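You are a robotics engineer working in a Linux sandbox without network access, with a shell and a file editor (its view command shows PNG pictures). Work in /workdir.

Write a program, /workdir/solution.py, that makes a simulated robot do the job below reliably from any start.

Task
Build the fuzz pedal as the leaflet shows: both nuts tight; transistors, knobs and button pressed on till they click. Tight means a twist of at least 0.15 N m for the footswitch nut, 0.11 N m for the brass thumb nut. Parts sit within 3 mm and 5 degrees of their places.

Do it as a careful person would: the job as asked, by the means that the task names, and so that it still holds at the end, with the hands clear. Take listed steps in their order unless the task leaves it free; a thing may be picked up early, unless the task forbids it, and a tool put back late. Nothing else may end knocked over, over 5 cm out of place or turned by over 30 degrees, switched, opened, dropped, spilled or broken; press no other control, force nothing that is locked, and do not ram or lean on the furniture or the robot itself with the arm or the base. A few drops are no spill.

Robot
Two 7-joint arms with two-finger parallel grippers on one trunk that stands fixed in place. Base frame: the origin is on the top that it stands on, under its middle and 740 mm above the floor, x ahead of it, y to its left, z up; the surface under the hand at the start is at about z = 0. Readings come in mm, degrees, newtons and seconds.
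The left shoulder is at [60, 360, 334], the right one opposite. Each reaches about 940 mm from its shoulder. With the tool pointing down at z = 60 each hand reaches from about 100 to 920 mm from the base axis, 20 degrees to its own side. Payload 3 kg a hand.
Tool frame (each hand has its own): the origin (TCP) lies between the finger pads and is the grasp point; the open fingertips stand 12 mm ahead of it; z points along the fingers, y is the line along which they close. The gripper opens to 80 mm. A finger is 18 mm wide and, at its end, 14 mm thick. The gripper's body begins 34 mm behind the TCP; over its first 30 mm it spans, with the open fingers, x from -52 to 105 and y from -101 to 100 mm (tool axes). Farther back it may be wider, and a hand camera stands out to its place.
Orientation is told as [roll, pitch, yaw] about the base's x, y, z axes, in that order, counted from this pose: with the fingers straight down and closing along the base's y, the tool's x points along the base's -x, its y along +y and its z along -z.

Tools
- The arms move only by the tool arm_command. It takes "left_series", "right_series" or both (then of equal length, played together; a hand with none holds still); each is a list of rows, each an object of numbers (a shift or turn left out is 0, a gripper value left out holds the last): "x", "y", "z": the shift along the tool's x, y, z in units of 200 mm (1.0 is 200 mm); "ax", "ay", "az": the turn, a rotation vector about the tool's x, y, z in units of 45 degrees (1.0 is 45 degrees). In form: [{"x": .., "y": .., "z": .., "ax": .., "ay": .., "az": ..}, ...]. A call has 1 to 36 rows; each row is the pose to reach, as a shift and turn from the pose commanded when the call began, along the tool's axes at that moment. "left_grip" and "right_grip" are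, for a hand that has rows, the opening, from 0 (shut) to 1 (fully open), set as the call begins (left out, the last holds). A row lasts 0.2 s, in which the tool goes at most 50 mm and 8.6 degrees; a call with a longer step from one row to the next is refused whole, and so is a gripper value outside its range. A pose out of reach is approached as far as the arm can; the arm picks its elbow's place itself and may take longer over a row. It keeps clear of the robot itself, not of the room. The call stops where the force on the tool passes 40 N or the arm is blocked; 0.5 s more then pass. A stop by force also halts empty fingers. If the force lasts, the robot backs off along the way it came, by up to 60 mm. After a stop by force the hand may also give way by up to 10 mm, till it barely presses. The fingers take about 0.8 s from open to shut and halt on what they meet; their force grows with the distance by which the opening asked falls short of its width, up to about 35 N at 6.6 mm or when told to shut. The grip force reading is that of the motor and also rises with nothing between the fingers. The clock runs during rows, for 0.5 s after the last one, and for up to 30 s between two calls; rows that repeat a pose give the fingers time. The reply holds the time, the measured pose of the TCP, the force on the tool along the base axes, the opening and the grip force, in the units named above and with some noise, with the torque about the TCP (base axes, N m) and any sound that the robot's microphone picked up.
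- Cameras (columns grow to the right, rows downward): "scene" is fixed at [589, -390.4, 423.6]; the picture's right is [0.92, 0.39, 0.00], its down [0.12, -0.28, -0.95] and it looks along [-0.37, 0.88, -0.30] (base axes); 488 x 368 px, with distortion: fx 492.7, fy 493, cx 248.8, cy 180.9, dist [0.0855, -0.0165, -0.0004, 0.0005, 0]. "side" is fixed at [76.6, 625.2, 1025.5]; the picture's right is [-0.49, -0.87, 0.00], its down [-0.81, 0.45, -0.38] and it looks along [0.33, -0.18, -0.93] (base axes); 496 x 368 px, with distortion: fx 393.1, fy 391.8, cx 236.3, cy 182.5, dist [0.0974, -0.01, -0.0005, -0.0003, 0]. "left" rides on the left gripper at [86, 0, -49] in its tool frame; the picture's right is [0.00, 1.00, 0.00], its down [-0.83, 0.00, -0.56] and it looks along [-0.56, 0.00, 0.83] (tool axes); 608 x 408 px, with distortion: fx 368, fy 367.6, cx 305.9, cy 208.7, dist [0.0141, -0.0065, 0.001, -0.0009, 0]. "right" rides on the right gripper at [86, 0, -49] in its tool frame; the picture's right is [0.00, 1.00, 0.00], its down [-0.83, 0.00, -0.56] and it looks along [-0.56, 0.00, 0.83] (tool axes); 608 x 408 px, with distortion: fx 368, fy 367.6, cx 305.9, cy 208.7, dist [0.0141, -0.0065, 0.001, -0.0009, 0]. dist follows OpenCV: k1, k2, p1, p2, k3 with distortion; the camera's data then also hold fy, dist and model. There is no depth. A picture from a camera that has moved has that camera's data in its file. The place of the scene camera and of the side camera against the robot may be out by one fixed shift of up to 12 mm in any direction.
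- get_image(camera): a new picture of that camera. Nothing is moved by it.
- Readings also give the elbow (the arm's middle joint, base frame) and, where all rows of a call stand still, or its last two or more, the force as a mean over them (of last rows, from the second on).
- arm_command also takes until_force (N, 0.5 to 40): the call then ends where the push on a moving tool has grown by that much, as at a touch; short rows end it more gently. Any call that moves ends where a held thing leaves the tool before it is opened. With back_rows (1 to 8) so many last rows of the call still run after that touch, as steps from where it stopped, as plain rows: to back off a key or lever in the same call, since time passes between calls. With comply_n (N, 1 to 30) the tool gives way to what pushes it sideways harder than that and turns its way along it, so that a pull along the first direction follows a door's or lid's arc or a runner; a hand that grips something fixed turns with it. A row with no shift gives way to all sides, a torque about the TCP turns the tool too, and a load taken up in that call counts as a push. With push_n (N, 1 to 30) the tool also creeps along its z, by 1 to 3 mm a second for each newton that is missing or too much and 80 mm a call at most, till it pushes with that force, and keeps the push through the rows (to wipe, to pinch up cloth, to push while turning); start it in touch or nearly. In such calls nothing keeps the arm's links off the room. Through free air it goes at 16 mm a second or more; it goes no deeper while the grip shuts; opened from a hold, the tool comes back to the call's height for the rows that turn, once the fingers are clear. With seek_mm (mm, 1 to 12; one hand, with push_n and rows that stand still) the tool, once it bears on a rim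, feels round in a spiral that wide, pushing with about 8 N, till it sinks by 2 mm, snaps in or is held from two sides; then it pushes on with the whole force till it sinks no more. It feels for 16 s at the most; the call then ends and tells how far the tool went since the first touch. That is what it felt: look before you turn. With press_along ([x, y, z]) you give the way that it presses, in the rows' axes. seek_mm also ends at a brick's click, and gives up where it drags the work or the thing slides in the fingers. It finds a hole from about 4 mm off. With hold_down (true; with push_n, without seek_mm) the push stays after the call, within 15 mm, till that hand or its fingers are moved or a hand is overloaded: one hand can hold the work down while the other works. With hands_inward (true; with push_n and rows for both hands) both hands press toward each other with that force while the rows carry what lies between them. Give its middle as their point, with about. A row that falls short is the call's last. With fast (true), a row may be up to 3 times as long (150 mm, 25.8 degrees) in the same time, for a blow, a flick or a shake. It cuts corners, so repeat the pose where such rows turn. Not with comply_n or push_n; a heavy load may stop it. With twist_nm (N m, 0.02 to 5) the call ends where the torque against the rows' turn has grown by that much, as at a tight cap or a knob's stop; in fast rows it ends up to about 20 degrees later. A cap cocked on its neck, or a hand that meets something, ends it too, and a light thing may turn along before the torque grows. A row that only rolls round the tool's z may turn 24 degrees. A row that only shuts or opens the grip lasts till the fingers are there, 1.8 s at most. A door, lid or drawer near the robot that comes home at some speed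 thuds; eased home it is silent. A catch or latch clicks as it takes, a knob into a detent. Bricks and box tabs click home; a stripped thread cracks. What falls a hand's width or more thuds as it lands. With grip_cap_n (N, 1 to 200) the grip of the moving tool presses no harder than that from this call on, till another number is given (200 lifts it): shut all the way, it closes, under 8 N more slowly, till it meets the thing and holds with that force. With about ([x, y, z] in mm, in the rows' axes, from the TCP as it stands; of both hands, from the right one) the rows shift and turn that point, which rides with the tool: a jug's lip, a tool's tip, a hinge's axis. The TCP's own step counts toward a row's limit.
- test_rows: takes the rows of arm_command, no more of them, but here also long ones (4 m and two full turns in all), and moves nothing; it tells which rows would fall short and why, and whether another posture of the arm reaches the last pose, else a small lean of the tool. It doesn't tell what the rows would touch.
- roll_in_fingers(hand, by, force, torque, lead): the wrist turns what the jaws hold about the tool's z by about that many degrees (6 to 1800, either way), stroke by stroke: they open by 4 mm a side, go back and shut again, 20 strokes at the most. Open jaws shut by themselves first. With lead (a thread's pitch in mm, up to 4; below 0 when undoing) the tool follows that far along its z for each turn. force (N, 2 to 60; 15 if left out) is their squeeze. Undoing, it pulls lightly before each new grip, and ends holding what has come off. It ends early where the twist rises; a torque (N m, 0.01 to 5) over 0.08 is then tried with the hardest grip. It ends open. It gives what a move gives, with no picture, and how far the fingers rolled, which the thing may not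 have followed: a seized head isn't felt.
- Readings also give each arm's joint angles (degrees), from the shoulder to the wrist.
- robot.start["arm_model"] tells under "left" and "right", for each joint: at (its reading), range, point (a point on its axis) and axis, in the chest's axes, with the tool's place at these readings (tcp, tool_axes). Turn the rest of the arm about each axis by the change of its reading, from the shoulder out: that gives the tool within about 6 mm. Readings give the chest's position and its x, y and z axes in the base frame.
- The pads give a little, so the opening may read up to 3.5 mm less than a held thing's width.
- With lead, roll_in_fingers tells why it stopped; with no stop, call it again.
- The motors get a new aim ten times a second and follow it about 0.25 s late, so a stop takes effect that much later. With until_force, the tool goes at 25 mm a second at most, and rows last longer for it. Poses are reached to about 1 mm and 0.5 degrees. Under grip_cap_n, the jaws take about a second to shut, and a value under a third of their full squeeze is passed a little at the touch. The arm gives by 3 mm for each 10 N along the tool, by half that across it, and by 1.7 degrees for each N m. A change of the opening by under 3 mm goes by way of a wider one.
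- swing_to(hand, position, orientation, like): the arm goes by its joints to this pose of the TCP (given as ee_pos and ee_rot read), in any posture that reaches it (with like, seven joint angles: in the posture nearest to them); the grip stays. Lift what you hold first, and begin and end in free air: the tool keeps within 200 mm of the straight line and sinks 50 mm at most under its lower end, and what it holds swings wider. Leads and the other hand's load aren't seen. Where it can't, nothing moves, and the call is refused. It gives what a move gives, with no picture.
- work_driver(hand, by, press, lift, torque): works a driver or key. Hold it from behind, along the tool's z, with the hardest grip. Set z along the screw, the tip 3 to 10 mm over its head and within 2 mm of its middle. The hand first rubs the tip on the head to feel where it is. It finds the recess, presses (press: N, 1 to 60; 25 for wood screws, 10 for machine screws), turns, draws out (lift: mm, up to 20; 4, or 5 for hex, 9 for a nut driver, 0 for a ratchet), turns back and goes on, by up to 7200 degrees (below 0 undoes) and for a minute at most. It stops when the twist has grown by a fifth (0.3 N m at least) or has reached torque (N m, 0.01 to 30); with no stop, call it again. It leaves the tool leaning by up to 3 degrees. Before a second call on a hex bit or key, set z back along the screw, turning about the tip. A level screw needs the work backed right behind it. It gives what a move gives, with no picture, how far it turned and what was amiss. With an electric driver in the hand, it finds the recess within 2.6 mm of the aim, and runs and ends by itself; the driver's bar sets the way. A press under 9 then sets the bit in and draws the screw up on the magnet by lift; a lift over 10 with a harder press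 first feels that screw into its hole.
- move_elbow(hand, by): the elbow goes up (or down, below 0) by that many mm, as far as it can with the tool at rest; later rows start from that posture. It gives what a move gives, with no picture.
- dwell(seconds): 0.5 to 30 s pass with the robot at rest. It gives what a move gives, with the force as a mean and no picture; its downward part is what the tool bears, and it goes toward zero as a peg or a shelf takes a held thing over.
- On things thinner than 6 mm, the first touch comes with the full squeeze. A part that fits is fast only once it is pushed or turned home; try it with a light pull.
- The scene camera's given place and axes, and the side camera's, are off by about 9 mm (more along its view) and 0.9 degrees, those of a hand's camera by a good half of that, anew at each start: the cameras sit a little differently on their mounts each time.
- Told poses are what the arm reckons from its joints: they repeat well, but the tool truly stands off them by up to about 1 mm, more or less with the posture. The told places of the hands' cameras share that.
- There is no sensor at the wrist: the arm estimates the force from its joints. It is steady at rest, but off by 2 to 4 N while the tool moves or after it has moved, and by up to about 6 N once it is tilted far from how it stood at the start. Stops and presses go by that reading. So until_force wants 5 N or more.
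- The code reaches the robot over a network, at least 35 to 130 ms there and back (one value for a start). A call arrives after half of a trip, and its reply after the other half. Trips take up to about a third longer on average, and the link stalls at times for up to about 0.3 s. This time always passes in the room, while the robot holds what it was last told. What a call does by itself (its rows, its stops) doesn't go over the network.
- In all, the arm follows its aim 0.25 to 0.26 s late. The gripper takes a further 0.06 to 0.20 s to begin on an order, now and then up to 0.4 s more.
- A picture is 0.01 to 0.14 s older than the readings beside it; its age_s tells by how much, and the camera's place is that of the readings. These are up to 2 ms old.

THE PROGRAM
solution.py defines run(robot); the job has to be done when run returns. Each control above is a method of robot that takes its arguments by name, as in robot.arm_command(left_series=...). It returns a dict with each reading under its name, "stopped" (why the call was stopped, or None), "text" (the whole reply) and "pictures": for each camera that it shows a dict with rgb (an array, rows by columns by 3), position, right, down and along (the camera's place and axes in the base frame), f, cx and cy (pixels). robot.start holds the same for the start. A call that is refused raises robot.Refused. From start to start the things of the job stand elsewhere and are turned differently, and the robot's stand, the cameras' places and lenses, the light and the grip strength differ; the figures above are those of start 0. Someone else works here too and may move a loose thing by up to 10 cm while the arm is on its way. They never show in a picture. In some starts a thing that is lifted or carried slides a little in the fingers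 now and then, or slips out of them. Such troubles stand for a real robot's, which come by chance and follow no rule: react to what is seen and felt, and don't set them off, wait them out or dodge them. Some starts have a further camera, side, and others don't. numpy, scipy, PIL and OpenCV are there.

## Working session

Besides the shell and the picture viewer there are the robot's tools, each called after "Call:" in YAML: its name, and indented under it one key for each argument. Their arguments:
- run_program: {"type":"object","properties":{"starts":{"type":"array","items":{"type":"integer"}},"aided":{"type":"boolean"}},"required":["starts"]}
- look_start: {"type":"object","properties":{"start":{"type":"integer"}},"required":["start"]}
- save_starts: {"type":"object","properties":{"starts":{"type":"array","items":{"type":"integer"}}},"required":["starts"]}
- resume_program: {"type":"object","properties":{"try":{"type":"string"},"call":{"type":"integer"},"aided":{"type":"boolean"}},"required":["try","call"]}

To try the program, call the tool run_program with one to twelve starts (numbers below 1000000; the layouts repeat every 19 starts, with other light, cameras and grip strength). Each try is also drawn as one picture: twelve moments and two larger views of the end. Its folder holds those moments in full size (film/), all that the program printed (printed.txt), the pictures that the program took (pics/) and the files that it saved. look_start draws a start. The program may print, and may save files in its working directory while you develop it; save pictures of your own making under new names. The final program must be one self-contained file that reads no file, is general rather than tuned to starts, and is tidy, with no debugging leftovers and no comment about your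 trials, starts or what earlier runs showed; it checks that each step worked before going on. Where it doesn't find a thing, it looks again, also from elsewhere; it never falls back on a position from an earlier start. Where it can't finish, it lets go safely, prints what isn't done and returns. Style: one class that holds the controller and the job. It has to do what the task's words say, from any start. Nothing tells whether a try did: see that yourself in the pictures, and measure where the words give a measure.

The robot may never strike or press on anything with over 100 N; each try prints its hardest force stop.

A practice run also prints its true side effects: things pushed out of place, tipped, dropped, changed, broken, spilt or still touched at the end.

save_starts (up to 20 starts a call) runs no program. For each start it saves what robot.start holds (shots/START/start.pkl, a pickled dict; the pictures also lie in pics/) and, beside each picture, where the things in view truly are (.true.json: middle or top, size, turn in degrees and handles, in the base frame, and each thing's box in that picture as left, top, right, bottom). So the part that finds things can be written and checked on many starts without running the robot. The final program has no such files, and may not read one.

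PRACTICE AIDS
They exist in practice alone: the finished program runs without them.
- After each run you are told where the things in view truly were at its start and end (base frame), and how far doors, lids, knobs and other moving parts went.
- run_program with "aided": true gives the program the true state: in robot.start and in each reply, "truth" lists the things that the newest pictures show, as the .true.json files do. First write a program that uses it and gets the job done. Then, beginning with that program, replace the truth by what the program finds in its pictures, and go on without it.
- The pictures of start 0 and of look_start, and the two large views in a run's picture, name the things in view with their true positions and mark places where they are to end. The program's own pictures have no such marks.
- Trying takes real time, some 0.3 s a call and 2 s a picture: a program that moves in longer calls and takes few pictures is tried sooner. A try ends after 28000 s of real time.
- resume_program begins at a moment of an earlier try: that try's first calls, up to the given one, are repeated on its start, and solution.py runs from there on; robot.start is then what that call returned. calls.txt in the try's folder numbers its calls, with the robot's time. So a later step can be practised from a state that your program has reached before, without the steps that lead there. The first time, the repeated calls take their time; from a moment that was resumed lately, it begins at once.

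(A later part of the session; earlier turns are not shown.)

View /workdir/pics/all_scene.png

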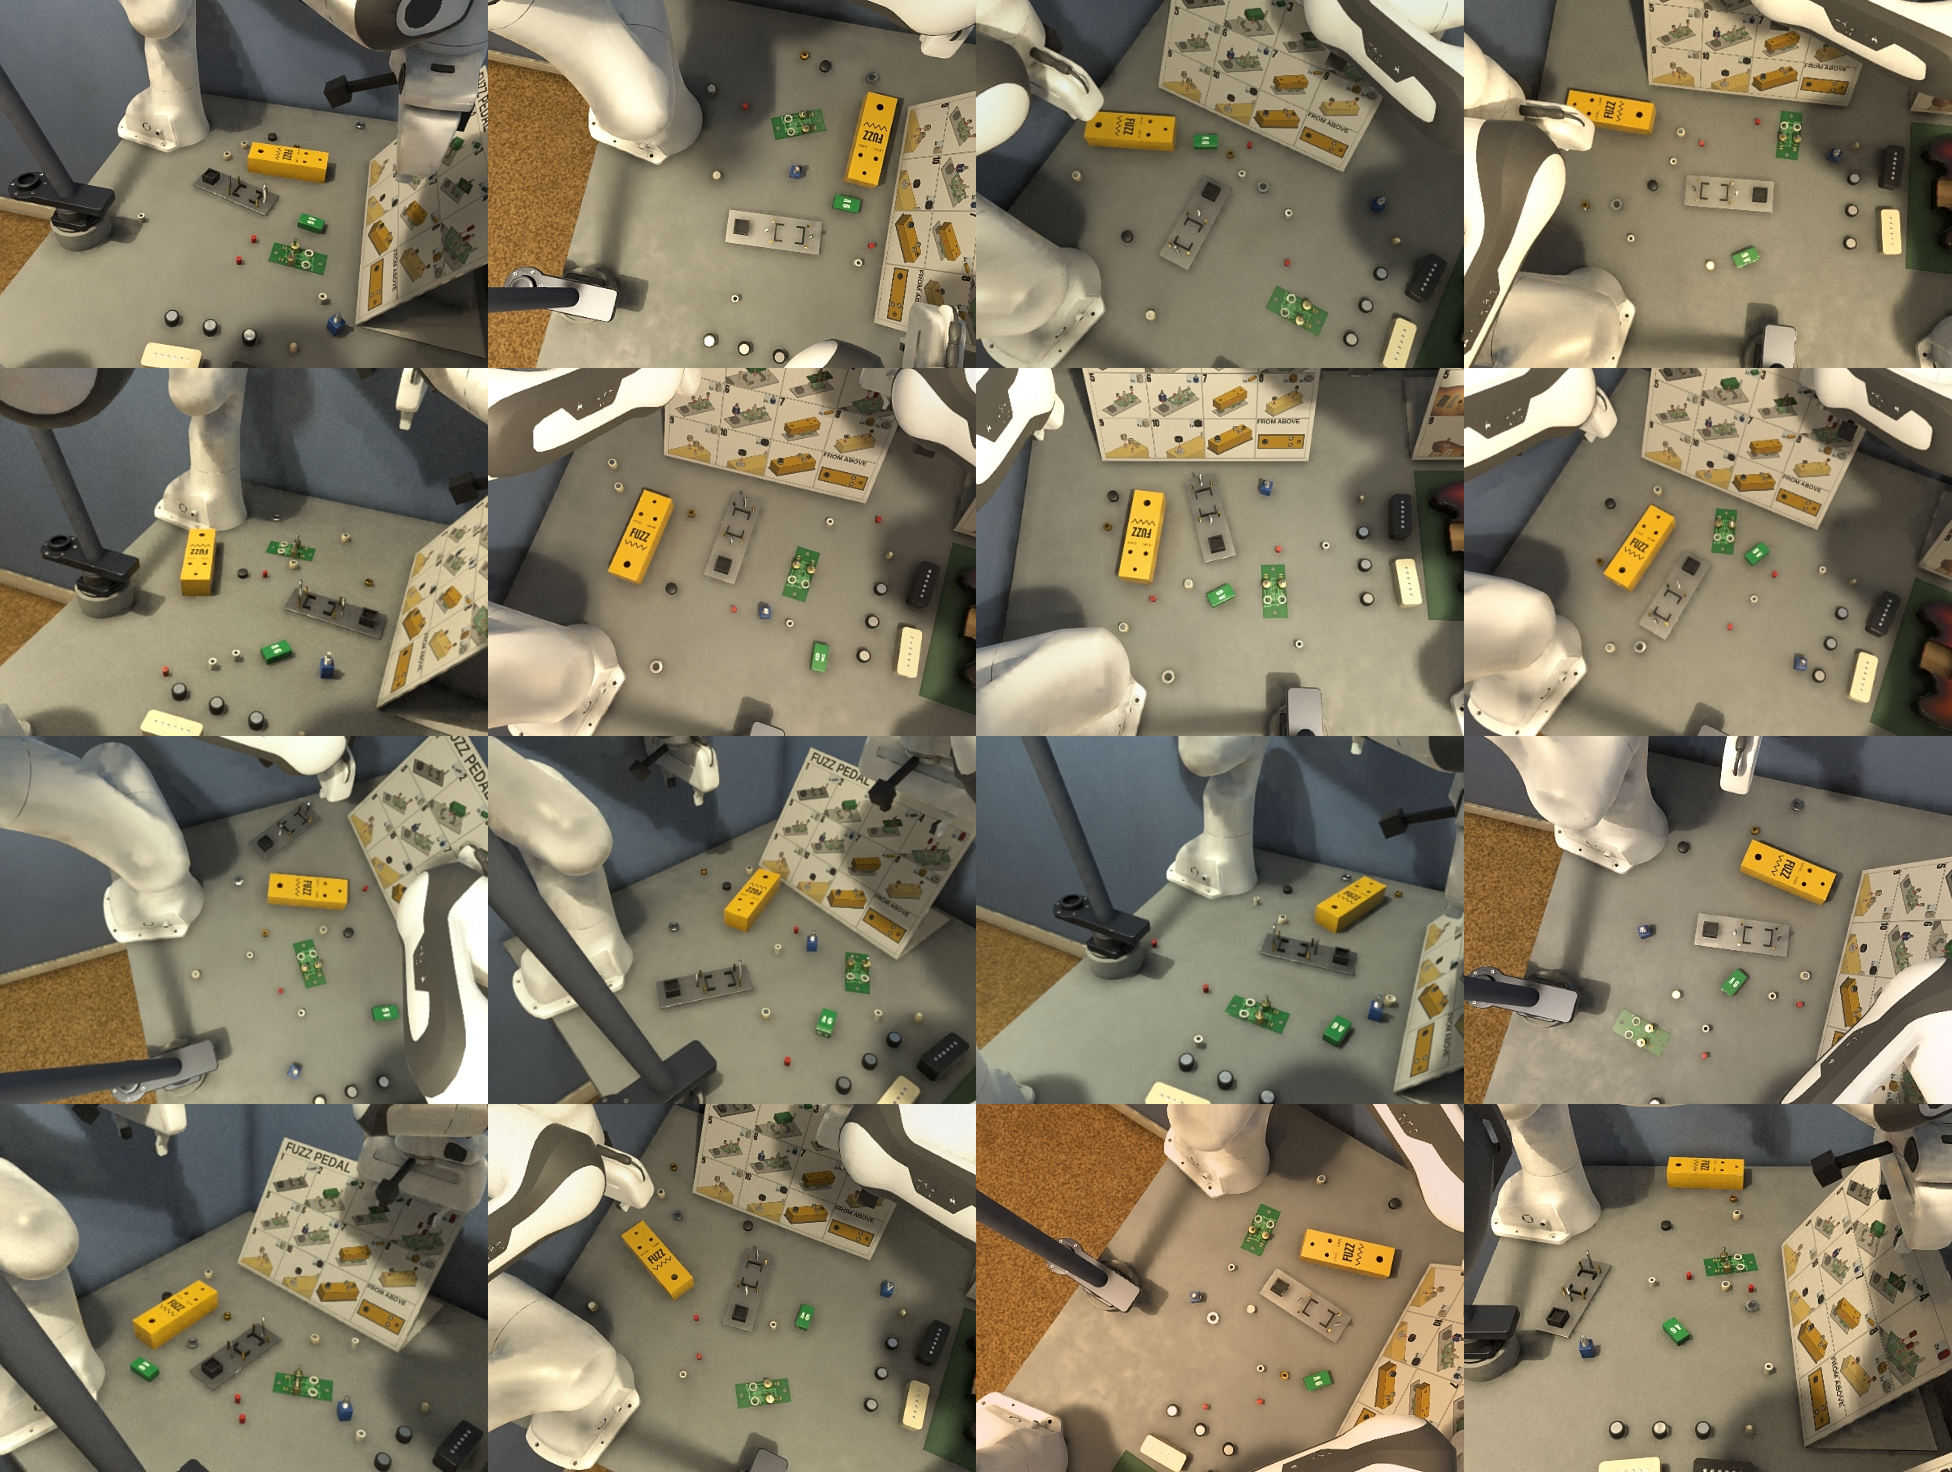

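View /workdir/pics/all_left.png

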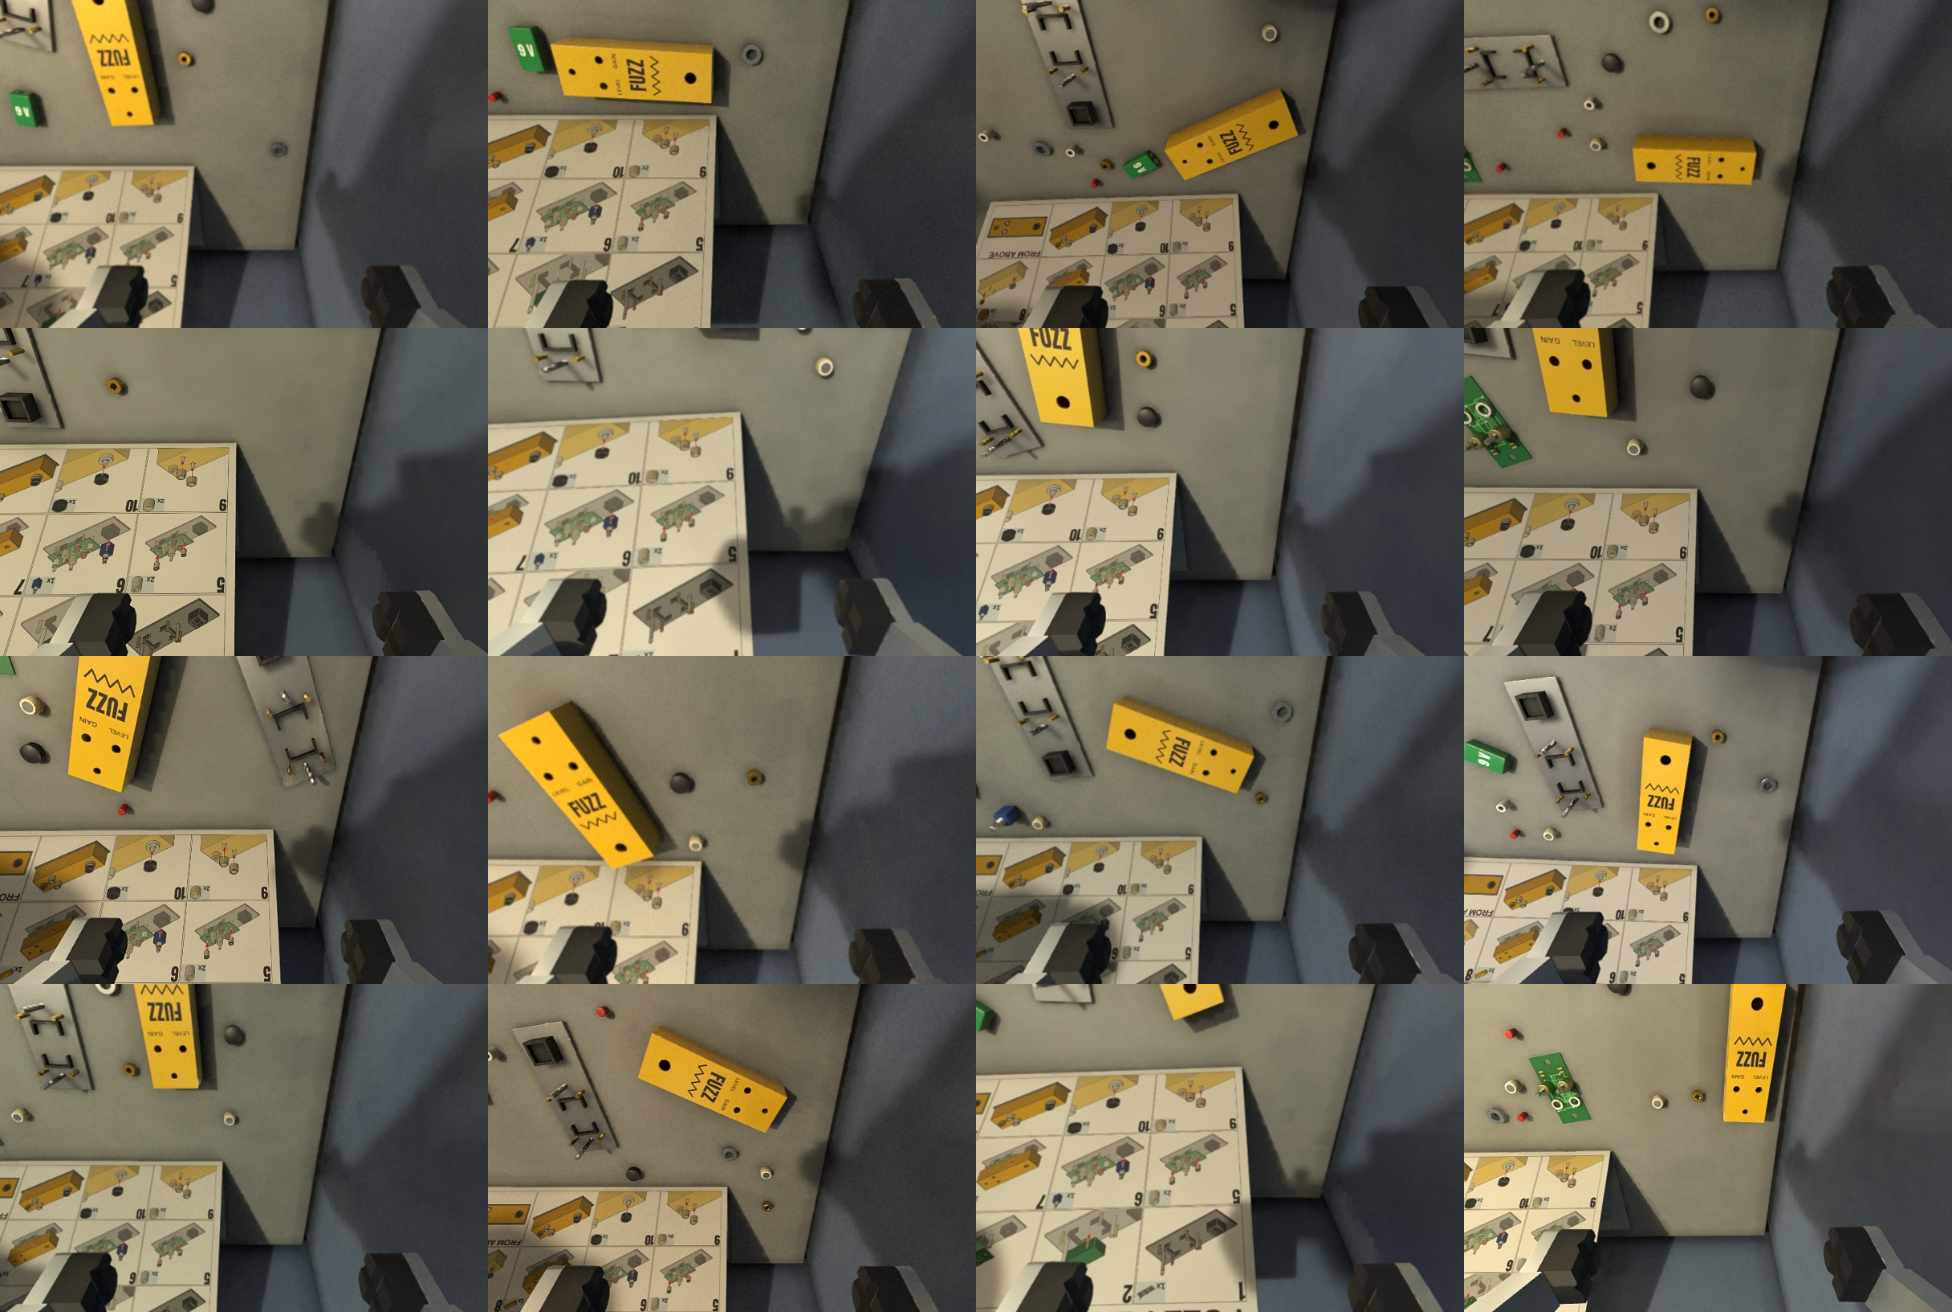

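```bash
mkdir -p /workdir/dev; cd /workdir; cat > dev/lib0.py <<'E'
import numpy as np, cv2, time, pickle, os, sys
from scipy.spatial.transform import Rotation as Rot
np.set_printoptions(suppress=True, precision=2, linewidth=200)
R0 = np.diag([-1., 1., -1.])
def rot(rpy): return Rot.from_euler('xyz', rpy, degrees=True).as_matrix() @ R0
def rpy(R): return Rot.from_matrix(R @ R0.T).as_euler('xyz', degrees=True)
CAM_T = np.array([86., 0, -49])
CAM_R = np.array([[0, 1, 0], [-0.829, 0, -0.559], [-0.559, 0, 0.829]]).T
class Arm:
    def __init__(s, robot, hand='left'):
        s.r = robot; s.h = hand; s.last = robot.start; s.sync(); s.n = 0
    def sync(s):
        s.p = np.array(s.last[s.h + '_ee_pos'], float); s.R = rot(s.last[s.h + '_ee_rot'])
    def rows(s, poses):
        out = []
        for p, R in poses:
            d = s.R.T @ (p - s.p) / 200; a = Rot.from_matrix(s.R.T @ R).as_rotvec(degrees=True) / 45
            out.append(dict(zip(('x', 'y', 'z', 'ax', 'ay', 'az'), map(float, np.r_[d, a]))))
        return out
    def go(s, p=None, R=None, step=40, grip=None, still=0, **kw):
        p = s.p if p is None else np.array(p, float); R = s.R if R is None else R
        rv = Rot.from_matrix(s.R.T @ R).as_rotvec()
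        n = max(1, int(np.ceil(max(np.linalg.norm(p - s.p) / step, np.degrees(np.linalg.norm(rv)) / 8))))
        poses = [(s.p + (p - s.p) * k / n, s.R @ Rot.from_rotvec(rv * k / n).as_matrix()) for k in range(1, n + 1)] + [(p, R)] * still
        while poses:
            part, poses = poses[:36], poses[36:]
            a = {s.h + '_series': s.rows(part)}
            if grip is not None: a[s.h + '_grip'] = grip
            s.last = s.r.arm_command(**a, **kw)
            if s.last['stopped']:
                print('STOP', s.last['stopped']); s.sync(); break
            s.p, s.R = part[-1]
        return s.last
    def shot(s, name=None, cam=None):
        cam = cam or s.h
        r = s.r.get_image(camera=cam); pic = r['pictures'][cam]
        d = dict(pic); d['reply'] = {k: v for k, v in r.items() if k != 'pictures'}; d['last'] = {k: v for k, v in s.last.items() if k != 'pictures'}
        pickle.dump(d, open(f'shot_{s.n:03d}_{name}.pkl', 'wb')); s.n += 1
        return pic
    def cam_to(s, c, R, **kw):
        return s.go(np.array(c) - R @ CAM_T, R, **kw)
E
cat > dev/e1.py <<'E'
def run(robot):
    print(os.getcwd(), sys.path, os.listdir('.'), os.path.exists('/workdir/dev'))
    print([m for m in dir(robot) if not m.startswith('_')])
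    a = Arm(robot)
    t=time.time()
    R = rot([0, -25, 0])
    along = R @ CAM_R[:, 2]; print(along)
    r=a.go([300, 250, 300], R)
    print(r['text'], r.keys(), list(r['pictures']))
    a.shot('all')
    for v in (0.8, 0.5, 0.2):
        for y in (300, 176, 52):
            tgt = np.array([520 + 130 * v, y, 265 * v])
            r = a.cam_to(tgt - along * 185, R, still=1)
            print(a.p, r['left_ee_pos'], r['left_ee_rot'], r['left_joint angles'], r['t'], time.time()-t)
            a.shot('leaf')
    print(a.r.get_image(camera='scene')['text'])
E
cat dev/lib0.py dev/e1.py > solution.py
```

```text
(no output)
```

Call:
run_program:
  starts: [7]
  aided: true

```text
start 7: the program ran to its end; ended at 19 s after 21 calls; force stops 1, the hardest at 46 N; side effects: none; picture: runs/003_start7/film.png
truly, at the start (base frame, mm): pedal base middle [396.0, 163.0, 29.0], turned -75.0 degrees; pedal battery middle [237.0, 137.0, 9.0], turned -152.0 degrees; fuzz circuit board middle [250.0, 36.0, 18.0], turned -88.0 degrees; spacer middle [337.0, -62.0, 9.0], turned -91.0 degrees; spacer middle [150.0, -6.0, 9.0], turned 130.0 degrees; footswitch middle [455.0, 50.0, 25.0], turned 74.0 degrees; pedal cover middle [347.0, 288.0, 22.0], turned 84.0 degrees; transistor middle [229.0, 264.0, 8.0], turned -97.0 degrees; pedal knob middle [258.0, 198.0, 8.0], turned 38.0 degrees; transistor middle [330.0, 28.0, 8.0], turned -139.0 degrees; pedal knob middle [175.0, 314.0, 8.0], turned -80.0 degrees; footswitch nut middle [89.0, 228.0, 5.0], turned 80.0 degrees; brass thumb nut middle [372.0, 363.0, 6.0], turned -13.0 degrees; footswitch button middle [436.0, 357.0, 6.0], turned 138.0 degrees; pedal leaflet middle [613.0, 176.0, 133.0], turned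 -89.0 degrees; switch tip middle [436.0, -135.0, 9.0], turned -90.0 degrees
truly, at the end (base frame, mm): pedal base middle [396.0, 163.0, 29.0], turned -75.0 degrees; pedal battery middle [237.0, 137.0, 9.0], turned -152.0 degrees; fuzz circuit board middle [250.0, 36.0, 18.0], turned -88.0 degrees; spacer middle [337.0, -62.0, 9.0], turned -91.0 degrees; spacer middle [150.0, -6.0, 9.0], turned 130.0 degrees; footswitch middle [455.0, 50.0, 25.0], turned 74.0 degrees; pedal cover middle [347.0, 288.0, 22.0], turned 84.0 degrees; transistor middle [229.0, 264.0, 8.0], turned -97.0 degrees; pedal knob middle [258.0, 198.0, 8.0], turned 38.0 degrees; transistor middle [330.0, 28.0, 8.0], turned -139.0 degrees; pedal knob middle [175.0, 314.0, 8.0], turned -80.0 degrees; footswitch nut middle [89.0, 228.0, 5.0], turned 80.0 degrees; footswitch button middle [436.0, 357.0, 6.0], turned 138.0 degrees; pedal leaflet middle [613.0, 176.0, 133.0], turned -89.0 degrees; switch tip middle [436.0, -135.0, 9.0], turned -90.0 degrees; control knob middle [366.0, -135.0, 8.0], turned -90.0 degrees
ow: [-167.0, 124.9, 337.1]
left hand out of reach, approached as far as the arm can: row 5 (row 5: joint 2, 4 at its end (1 is at the shoulder); short by 10.0 mm and 1.0 degrees)
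right_ee_pos: [542.0, -37.8, 330.6]
right_ee_rot: [0.0, 0.0, -0.1]
right_force: [-1.1, -1.2, 0.5]
right_wrist_torque: [0.11, -0.07, -0.01]
right_finger_gap: 80.1
right_grip_force: 0.1
right_joint angles: [29.1, 5.5, 4.8, 111.8, -0.5, 62.7, 34.2]
right_elbow: [155.0, -299.0, 641.1]
left joints allow a turn about the tool's z of: [180.0, -140.0]
chest position: [-0.0, -0.2, 333.9]
chest axes: [[1.0, 0.0, 0.0], [0.0, 1.0, 0.0], [0.0, 0.0, 1.0]] dict_keys(['stopped', 'text', 't', 'left_ee_pos', 'left_ee_rot', 'left_force', 'left_wrist_torque', 'left_finger_gap', 'left_grip_force', 'left_joint angles', 'left_elbow', 'left hand out of reach, approached as far as the arm can', 'right_ee_pos', 'right_ee_rot', 'right_force', 'right_wrist_torque', 'right_finger_gap', 'right_grip_force', 'right_joint angles', 'right_elbow', "left joints allow a turn about the tool's z of", 'chest position', 'chest axes', 'truth', 'pictures']) []
[564.11 300.   299.23] [586.6, 340.1, 274.7] [0.0, -19.5, 0.1] [-81.6, -44.3, 80.6, 136.6, 64.1, 48.0, -40.2] 4.3 2.6191673278808594
[564.11 176.   299.23] [586.5, 215.3, 274.8] [0.1, -19.5, 0.0] [-73.0, -50.4, 84.0, 132.5, 64.3, 50.2, -25.3] 5.9 3.965059280395508
STOP stopped in row 5 (left hand): the force on the tool passed its limit at 46 N (the readings are from after the stop) (hand on the other arm); the commanded pose is now the measured one
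[590.7 141.7 273.4] [590.7, 141.7, 273.4] [-4.4, -19.0, 2.0] [-71.3, -26.0, 93.3, 130.4, 39.3, 34.0, -2.4] 8.1 5.630383014678955
[525.11 300.   219.73] [524.6, 301.4, 221.4] [0.9, -25.0, 0.1] [-53.8, -19.1, 70.5, 154.2, 47.5, 12.3, -25.2] 10.1 7.1448376178741455
[525.11 176.   219.73] [525.4, 176.4, 219.6] [0.9, -24.9, 0.1] [-57.9, -27.0, 88.5, 147.5, 45.8, 16.9, -6.6] 11.7 8.494433641433716
[525.11  52.   219.73] [526.1, 52.8, 218.4] [0.9, -25.0, 0.1] [-61.9, -37.2, 100.7, 135.0, 45.6, 25.2, 7.6] 13.3 10.009977579116821
[486.11 300.   140.23] [486.5, 301.6, 142.0] [0.9, -25.0, 0.0] [-115.0, -4.4, 131.9, 163.0, 27.4, -10.8, -10.2] 15.6 12.211143732070923
[486.11 176.   140.23] [486.9, 177.1, 140.7] [0.9, -25.0, 0.1] [-83.2, -17.7, 120.5, 153.8, 45.0, -2.3, -3.9] 17.2 13.943237543106079
[486.11  52.   140.23] [487.5, 53.1, 139.0] [0.9, -25.0, 0.0] [-73.1, -31.5, 120.0, 141.3, 42.1, 9.3, 13.8] 18.9 15.384428977966309
taken
```

```bash
cd /workdir; ls -R runs/003_start7 | head -60; head -c 3500 runs/003_start7/printed.txt; cat runs/003_start7/calls.txt | head -30
```

```text
runs/003_start7:
calls.txt
film
film.png
pics
printed.txt
shot_000_all.pkl
shot_001_leaf.pkl
shot_002_leaf.pkl
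shot_003_leaf.pkl
shot_004_leaf.pkl
shot_005_leaf.pkl
shot_006_leaf.pkl
shot_007_leaf.pkl
shot_008_leaf.pkl
shot_009_leaf.pkl
solution.py

runs/003_start7/film:
00_0s.png
01_0s.png
02_6s.png
03_6s.png
04_12s.png
05_12s.png
06_17s.png
07_17s.png
08_19s.png
09_19s.png
10_19s.png
11_19s.png

runs/003_start7/pics:
000_left.json
000_left.png
000_right.json
000_right.png
000_scene.json
000_scene.png
000_side.json
000_side.png
002_left.json
002_left.png
004_left.json
004_left.png
007_left.json
007_left.png
009_left.json
009_left.png
011_left.json
011_left.png
014_left.json
014_left.png
016_left.json
016_left.png
018_left.json
018_left.png
021_left.json
021_left.png
023_left.json
['Refused', 'start']
[ 0.86  0.   -0.52]
t: 2.1
left_ee_pos: [323.6, 290.3, 300.4]
left_ee_rot: [0.2, -19.5, 0.1]
left_force: [-0.8, 0.7, 0.7]
left_wrist_torque: [-0.03, 0.03, -0.14]
left_finger_gap: 80.1
left_grip_force: 0.1
left_joint angles: [-34.5, -98.7, 51.6, 173.7, 61.8, 85.4, -28.6]
left_elbow: [-167.0, 124.9, 337.1]
left hand out of reach, approached as far as the arm can: row 5 (row 5: joint 2, 4 at its end (1 is at the shoulder); short by 10.0 mm and 1.0 degrees)
right_ee_pos: [542.0, -37.8, 330.6]
right_ee_rot: [0.0, 0.0, -0.1]
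right_force: [-1.1, -1.2, 0.5]
right_wrist_torque: [0.11, -0.07, -0.01]
right_finger_gap: 80.1
right_grip_force: 0.1
right_joint angles: [29.1, 5.5, 4.8, 111.8, -0.5, 62.7, 34.2]
right_elbow: [155.0, -299.0, 641.1]
left joints allow a turn about the tool's z of: [180.0, -140.0]
chest position: [-0.0, -0.2, 333.9]
chest axes: [[1.0, 0.0, 0.0], [0.0, 1.0, 0.0], [0.0, 0.0, 1.0]] dict_keys(['stopped', 'text', 't', 'left_ee_pos', 'left_ee_rot', 'left_force', 'left_wrist_torque', 'left_finger_gap', 'left_grip_force', 'left_joint angles', 'left_elbow', 'left hand out of reach, approached as far as the arm can', 'right_ee_pos', 'right_ee_rot', 'right_force', 'right_wrist_torque', 'right_finger_gap', 'right_grip_force', 'right_joint angles', 'right_elbow', "left joints allow a turn about the tool's z of", 'chest position', 'chest axes', 'truth', 'pictures']) []
[564.11 300.   299.23] [586.6, 340.1, 274.7] [0.0, -19.5, 0.1] [-81.6, -44.3, 80.6, 136.6, 64.1, 48.0, -40.2] 4.3 2.6191673278808594
[564.11 176.   299.23] [586.5, 215.3, 274.8] [0.1, -19.5, 0.0] [-73.0, -50.4, 84.0, 132.5, 64.3, 50.2, -25.3] 5.9 3.965059280395508
STOP stopped in row 5 (left hand): the force on the tool passed its limit at 46 N (the readings are from after the stop) (hand on the other arm); the commanded pose is now the measured one
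[590.7 141.7 273.4] [590.7, 141.7, 273.4] [-4.4, -19.0, 2.0] [-71.3, -26.0, 93.3, 130.4, 39.3, 34.0, -2.4] 8.1 5.630383014678955
[525.11 300.   219.73] [524.6, 301.4, 221.4] [0.9, -25.0, 0.1] [-53.8, -19.1, 70.5, 154.2, 47.5, 12.3, -25.2] 10.1 7.1448376178741455
[525.11 176.   219.73] [525.4, 176.4, 219.6] [0.9, -24.9, 0.1] [-57.9, -27.0, 88.5, 147.5, 45.8, 16.9, -6.6] 11.7 8.494433641433716
[525.11  52.   219.73] [526.1, 52.8, 218.4] [0.9, -25.0, 0.1] [-61.9, -37.2, 100.7, 135.0, 45.6, 25.2, 7.6] 13.3 10.009977579116821
[486.11 300.   140.23] [486.5, 301.6, 142.0] [0.9, -25.0, 0.0] [-115.0, -4.4, 131.9, 163.0, 27.4, -10.8, -10.2] 15.6 12.211143732070923
[486.11 176.   140.23] [486.9, 177.1, 140.7] [0.9, -25.0, 0.1] [-83.2, -17.7, 120.5, 153.8, 45.0, -2.3, -3.9] 17.2 13.943237543106079
[486.11  52.   140.23] [487.5, 53.1, 139.0] [0.9, -25.0, 0.0] [-73.1, -31.5, 120.0, 141.3, 42.1, 9.3, 13.8] 18.9 15.384428977966309
taken
1 2.1 s arm_command
2 2.2 s get_image
3 4.3 s arm_command
4 4.4 s get_image
5 5.9 s arm_command
6 6.0 s get_image
7 8.1 s arm_command
8 8.2 s get_image
9 10.1 s arm_command
10 10.1 s get_image
11 11.7 s arm_command
12 11.7 s get_image
13 13.3 s arm_command
14 13.3 s get_image
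15 15.6 s arm_command
16 15.6 s get_image
17 17.2 s arm_command
18 17.2 s get_image
19 18.9 s arm_command
20 19.0 s get_image
21 19.0 s get_image
```

View /workdir/runs/003_start7/film.png

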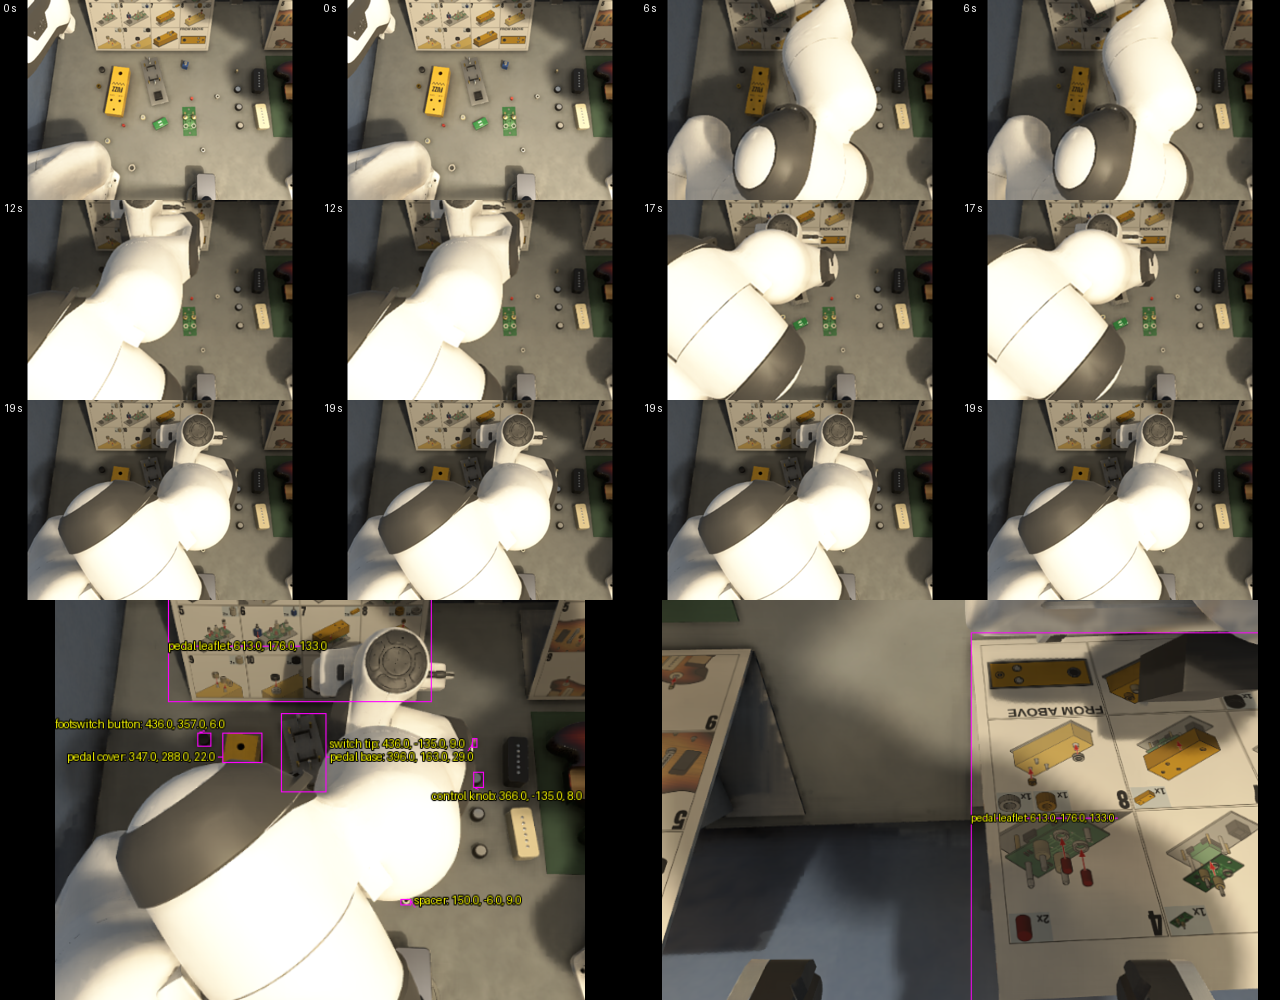

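```bash
cd /workdir; cat > /tmp/a.py <<'E'
import cv2, numpy as np, pickle, glob
fs=sorted(glob.glob('runs/003_start7/shot_*'))
ims=[pickle.load(open(f,'rb'))['rgb'][::-1,::-1,::-1] for f in fs[1:]]
cv2.imwrite('pics/leaf.png',np.vstack([np.hstack(ims[r*3:r*3+3]) for r in range(3)]))
d=pickle.load(open(fs[5],'rb'))
print(d['reply'].keys()); print(d['reply']['truth'][:3]); print(d['last']['truth'][:2])
E
python3 /tmp/a.py
```

```text
dict_keys(['stopped', 'text', 'taken', 'truth'])
[{'name': 'pedal base', 'centre': [396.0, 163.0, 29.0], 'size': [64.0, 180.0, 57.0], 'yaw': -75.0, 'tilt': 0, 'foot_top_z': [0.0, 57.0]}, {'name': 'pedal battery', 'centre': [237.0, 137.0, 9.0], 'size': [26.0, 48.0, 18.0], 'yaw': -152.0, 'tilt': 0, 'foot_top_z': [0.0, 18.0]}, {'name': 'fuzz circuit board', 'centre': [250.0, 36.0, 18.0], 'size': [46.0, 103.0, 36.0], 'yaw': -88.0, 'tilt': 0, 'foot_top_z': [0.0, 36.0]}]
[{'name': 'pedal base', 'centre': [396.0, 163.0, 29.0], 'size': [64.0, 180.0, 57.0], 'yaw': -75.0, 'tilt': 0, 'foot_top_z': [0.0, 57.0]}, {'name': 'pedal battery', 'centre': [237.0, 137.0, 9.0], 'size': [26.0, 48.0, 18.0], 'yaw': -152.0, 'tilt': 0, 'foot_top_z': [0.0, 18.0]}]
```

View /workdir/pics/leaf.png

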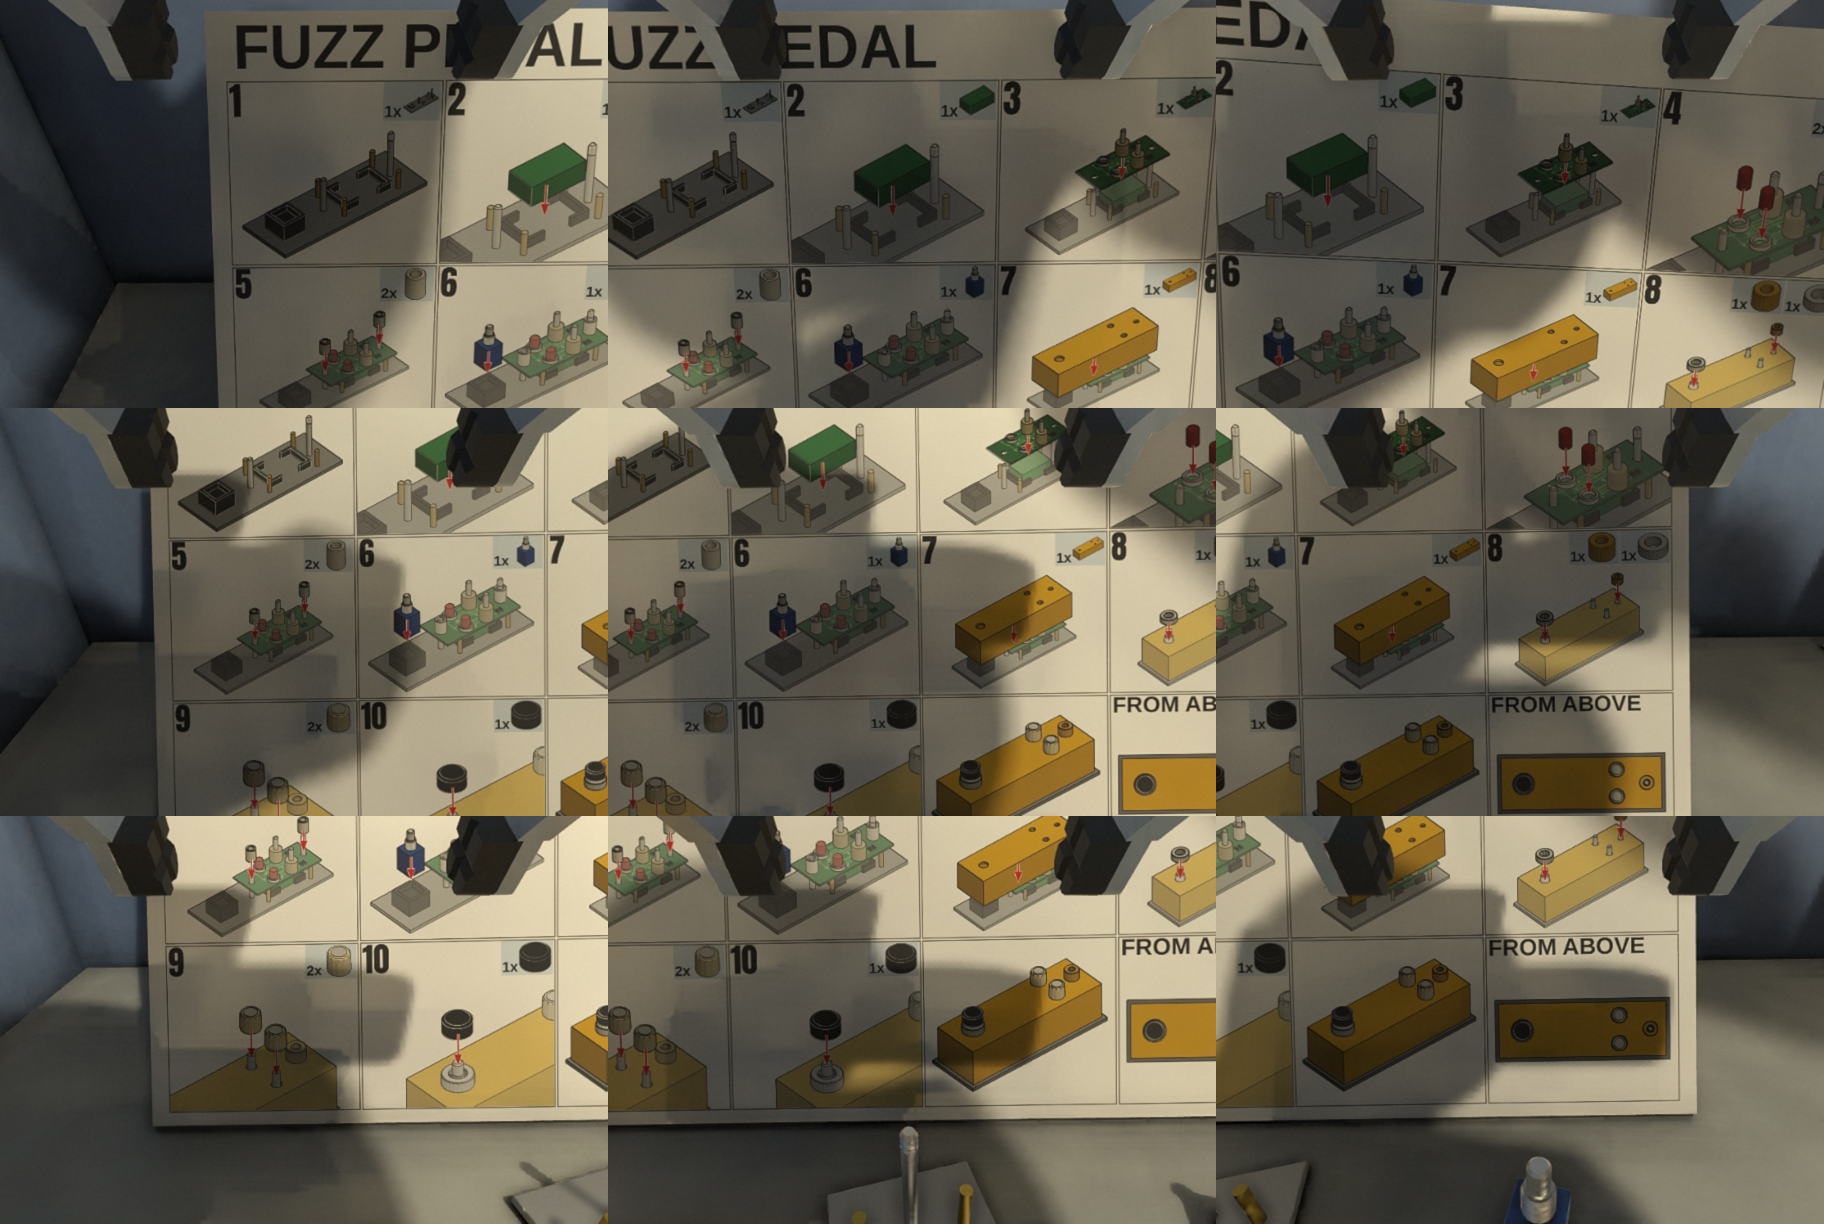

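```bash
cd /workdir; cat > /tmp/a.py <<'E'
import cv2, numpy as np, pickle, glob
im=cv2.imread('pics/leaf.png').astype(np.float32)
def crop(x0,y0,x1,y1):
    c=im[y0:y1,x0:x1]; c=cv2.resize(c,(600,520),interpolation=cv2.INTER_CUBIC)
    bg=cv2.GaussianBlur(cv2.dilate(c.max(2),np.ones((61,61))),(0,0),15)[...,None]
    return np.clip(c/bg*240,0,255).astype(np.uint8)
t=[crop(228,80,444,265),crop(785,80,1002,265),crop(1000,80,1216,265),crop(1490,408,1680,560),crop(168,535,358,705),crop(355,535,548,700)]
cv2.imwrite('pics/leaf2.png',np.vstack([np.hstack(t[:3]),np.hstack(t[3:])]))
def ortho(pic,xs,ys):
    X,Y=np.meshgrid(xs,ys,indexing='ij'); P=np.stack([X,Y,0*X],-1)-pic['position']
    z=P@pic['along']; u=P@pic['right']/z; v=P@pic['down']/z
    r2=u*u+v*v; k=pic['dist']; s=1+k[0]*r2+k[1]*r2*r2
    mx=pic['f']*u*s+pic['cx']; my=pic['fy']*v*s+pic['cy']; bad=(z<=0)|(r2>1.2); mx[bad]=-9
    return cv2.remap(pic['rgb'][...,::-1].copy(),mx.astype(np.float32),my.astype(np.float32),cv2.INTER_LINEAR)
xs=np.arange(1000,-300,-4.);ys=np.arange(1000,-800,-4.)
T=[]
for i in (0,2,4,7,9,16,17,18):
    s=pickle.load(open(f'shots/{i}/start.pkl','rb')); o=None
    for c in('side','scene','right','left'):
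        if c not in s['pictures']: continue
        q=ortho(s['pictures'][c],xs,ys)
        o=q if o is None else np.where(q.sum(-1,keepdims=True)>0,q,o)
    o=np.ascontiguousarray(o)
    for y in range(-600,1000,200): cv2.line(o,(int((1000-y)/4),0),(int((1000-y)/4),8),(0,255,255)); cv2.putText(o,str(y),(int((1000-y)/4)-12,20),0,0.35,(0,255,255))
    for x in range(-200,1000,200): cv2.putText(o,'-'+str(x),(0,int((1000-x)/4)+3),0,0.35,(0,255,255))
    cv2.putText(o,str(i),(400,310),0,0.7,(0,0,255),2)
    T.append(o)
cv2.imwrite('pics/rooms.png',np.vstack([np.hstack(T[:4]),np.hstack(T[4:])]))
E
python3 /tmp/a.py
```

```text
(no output)
```

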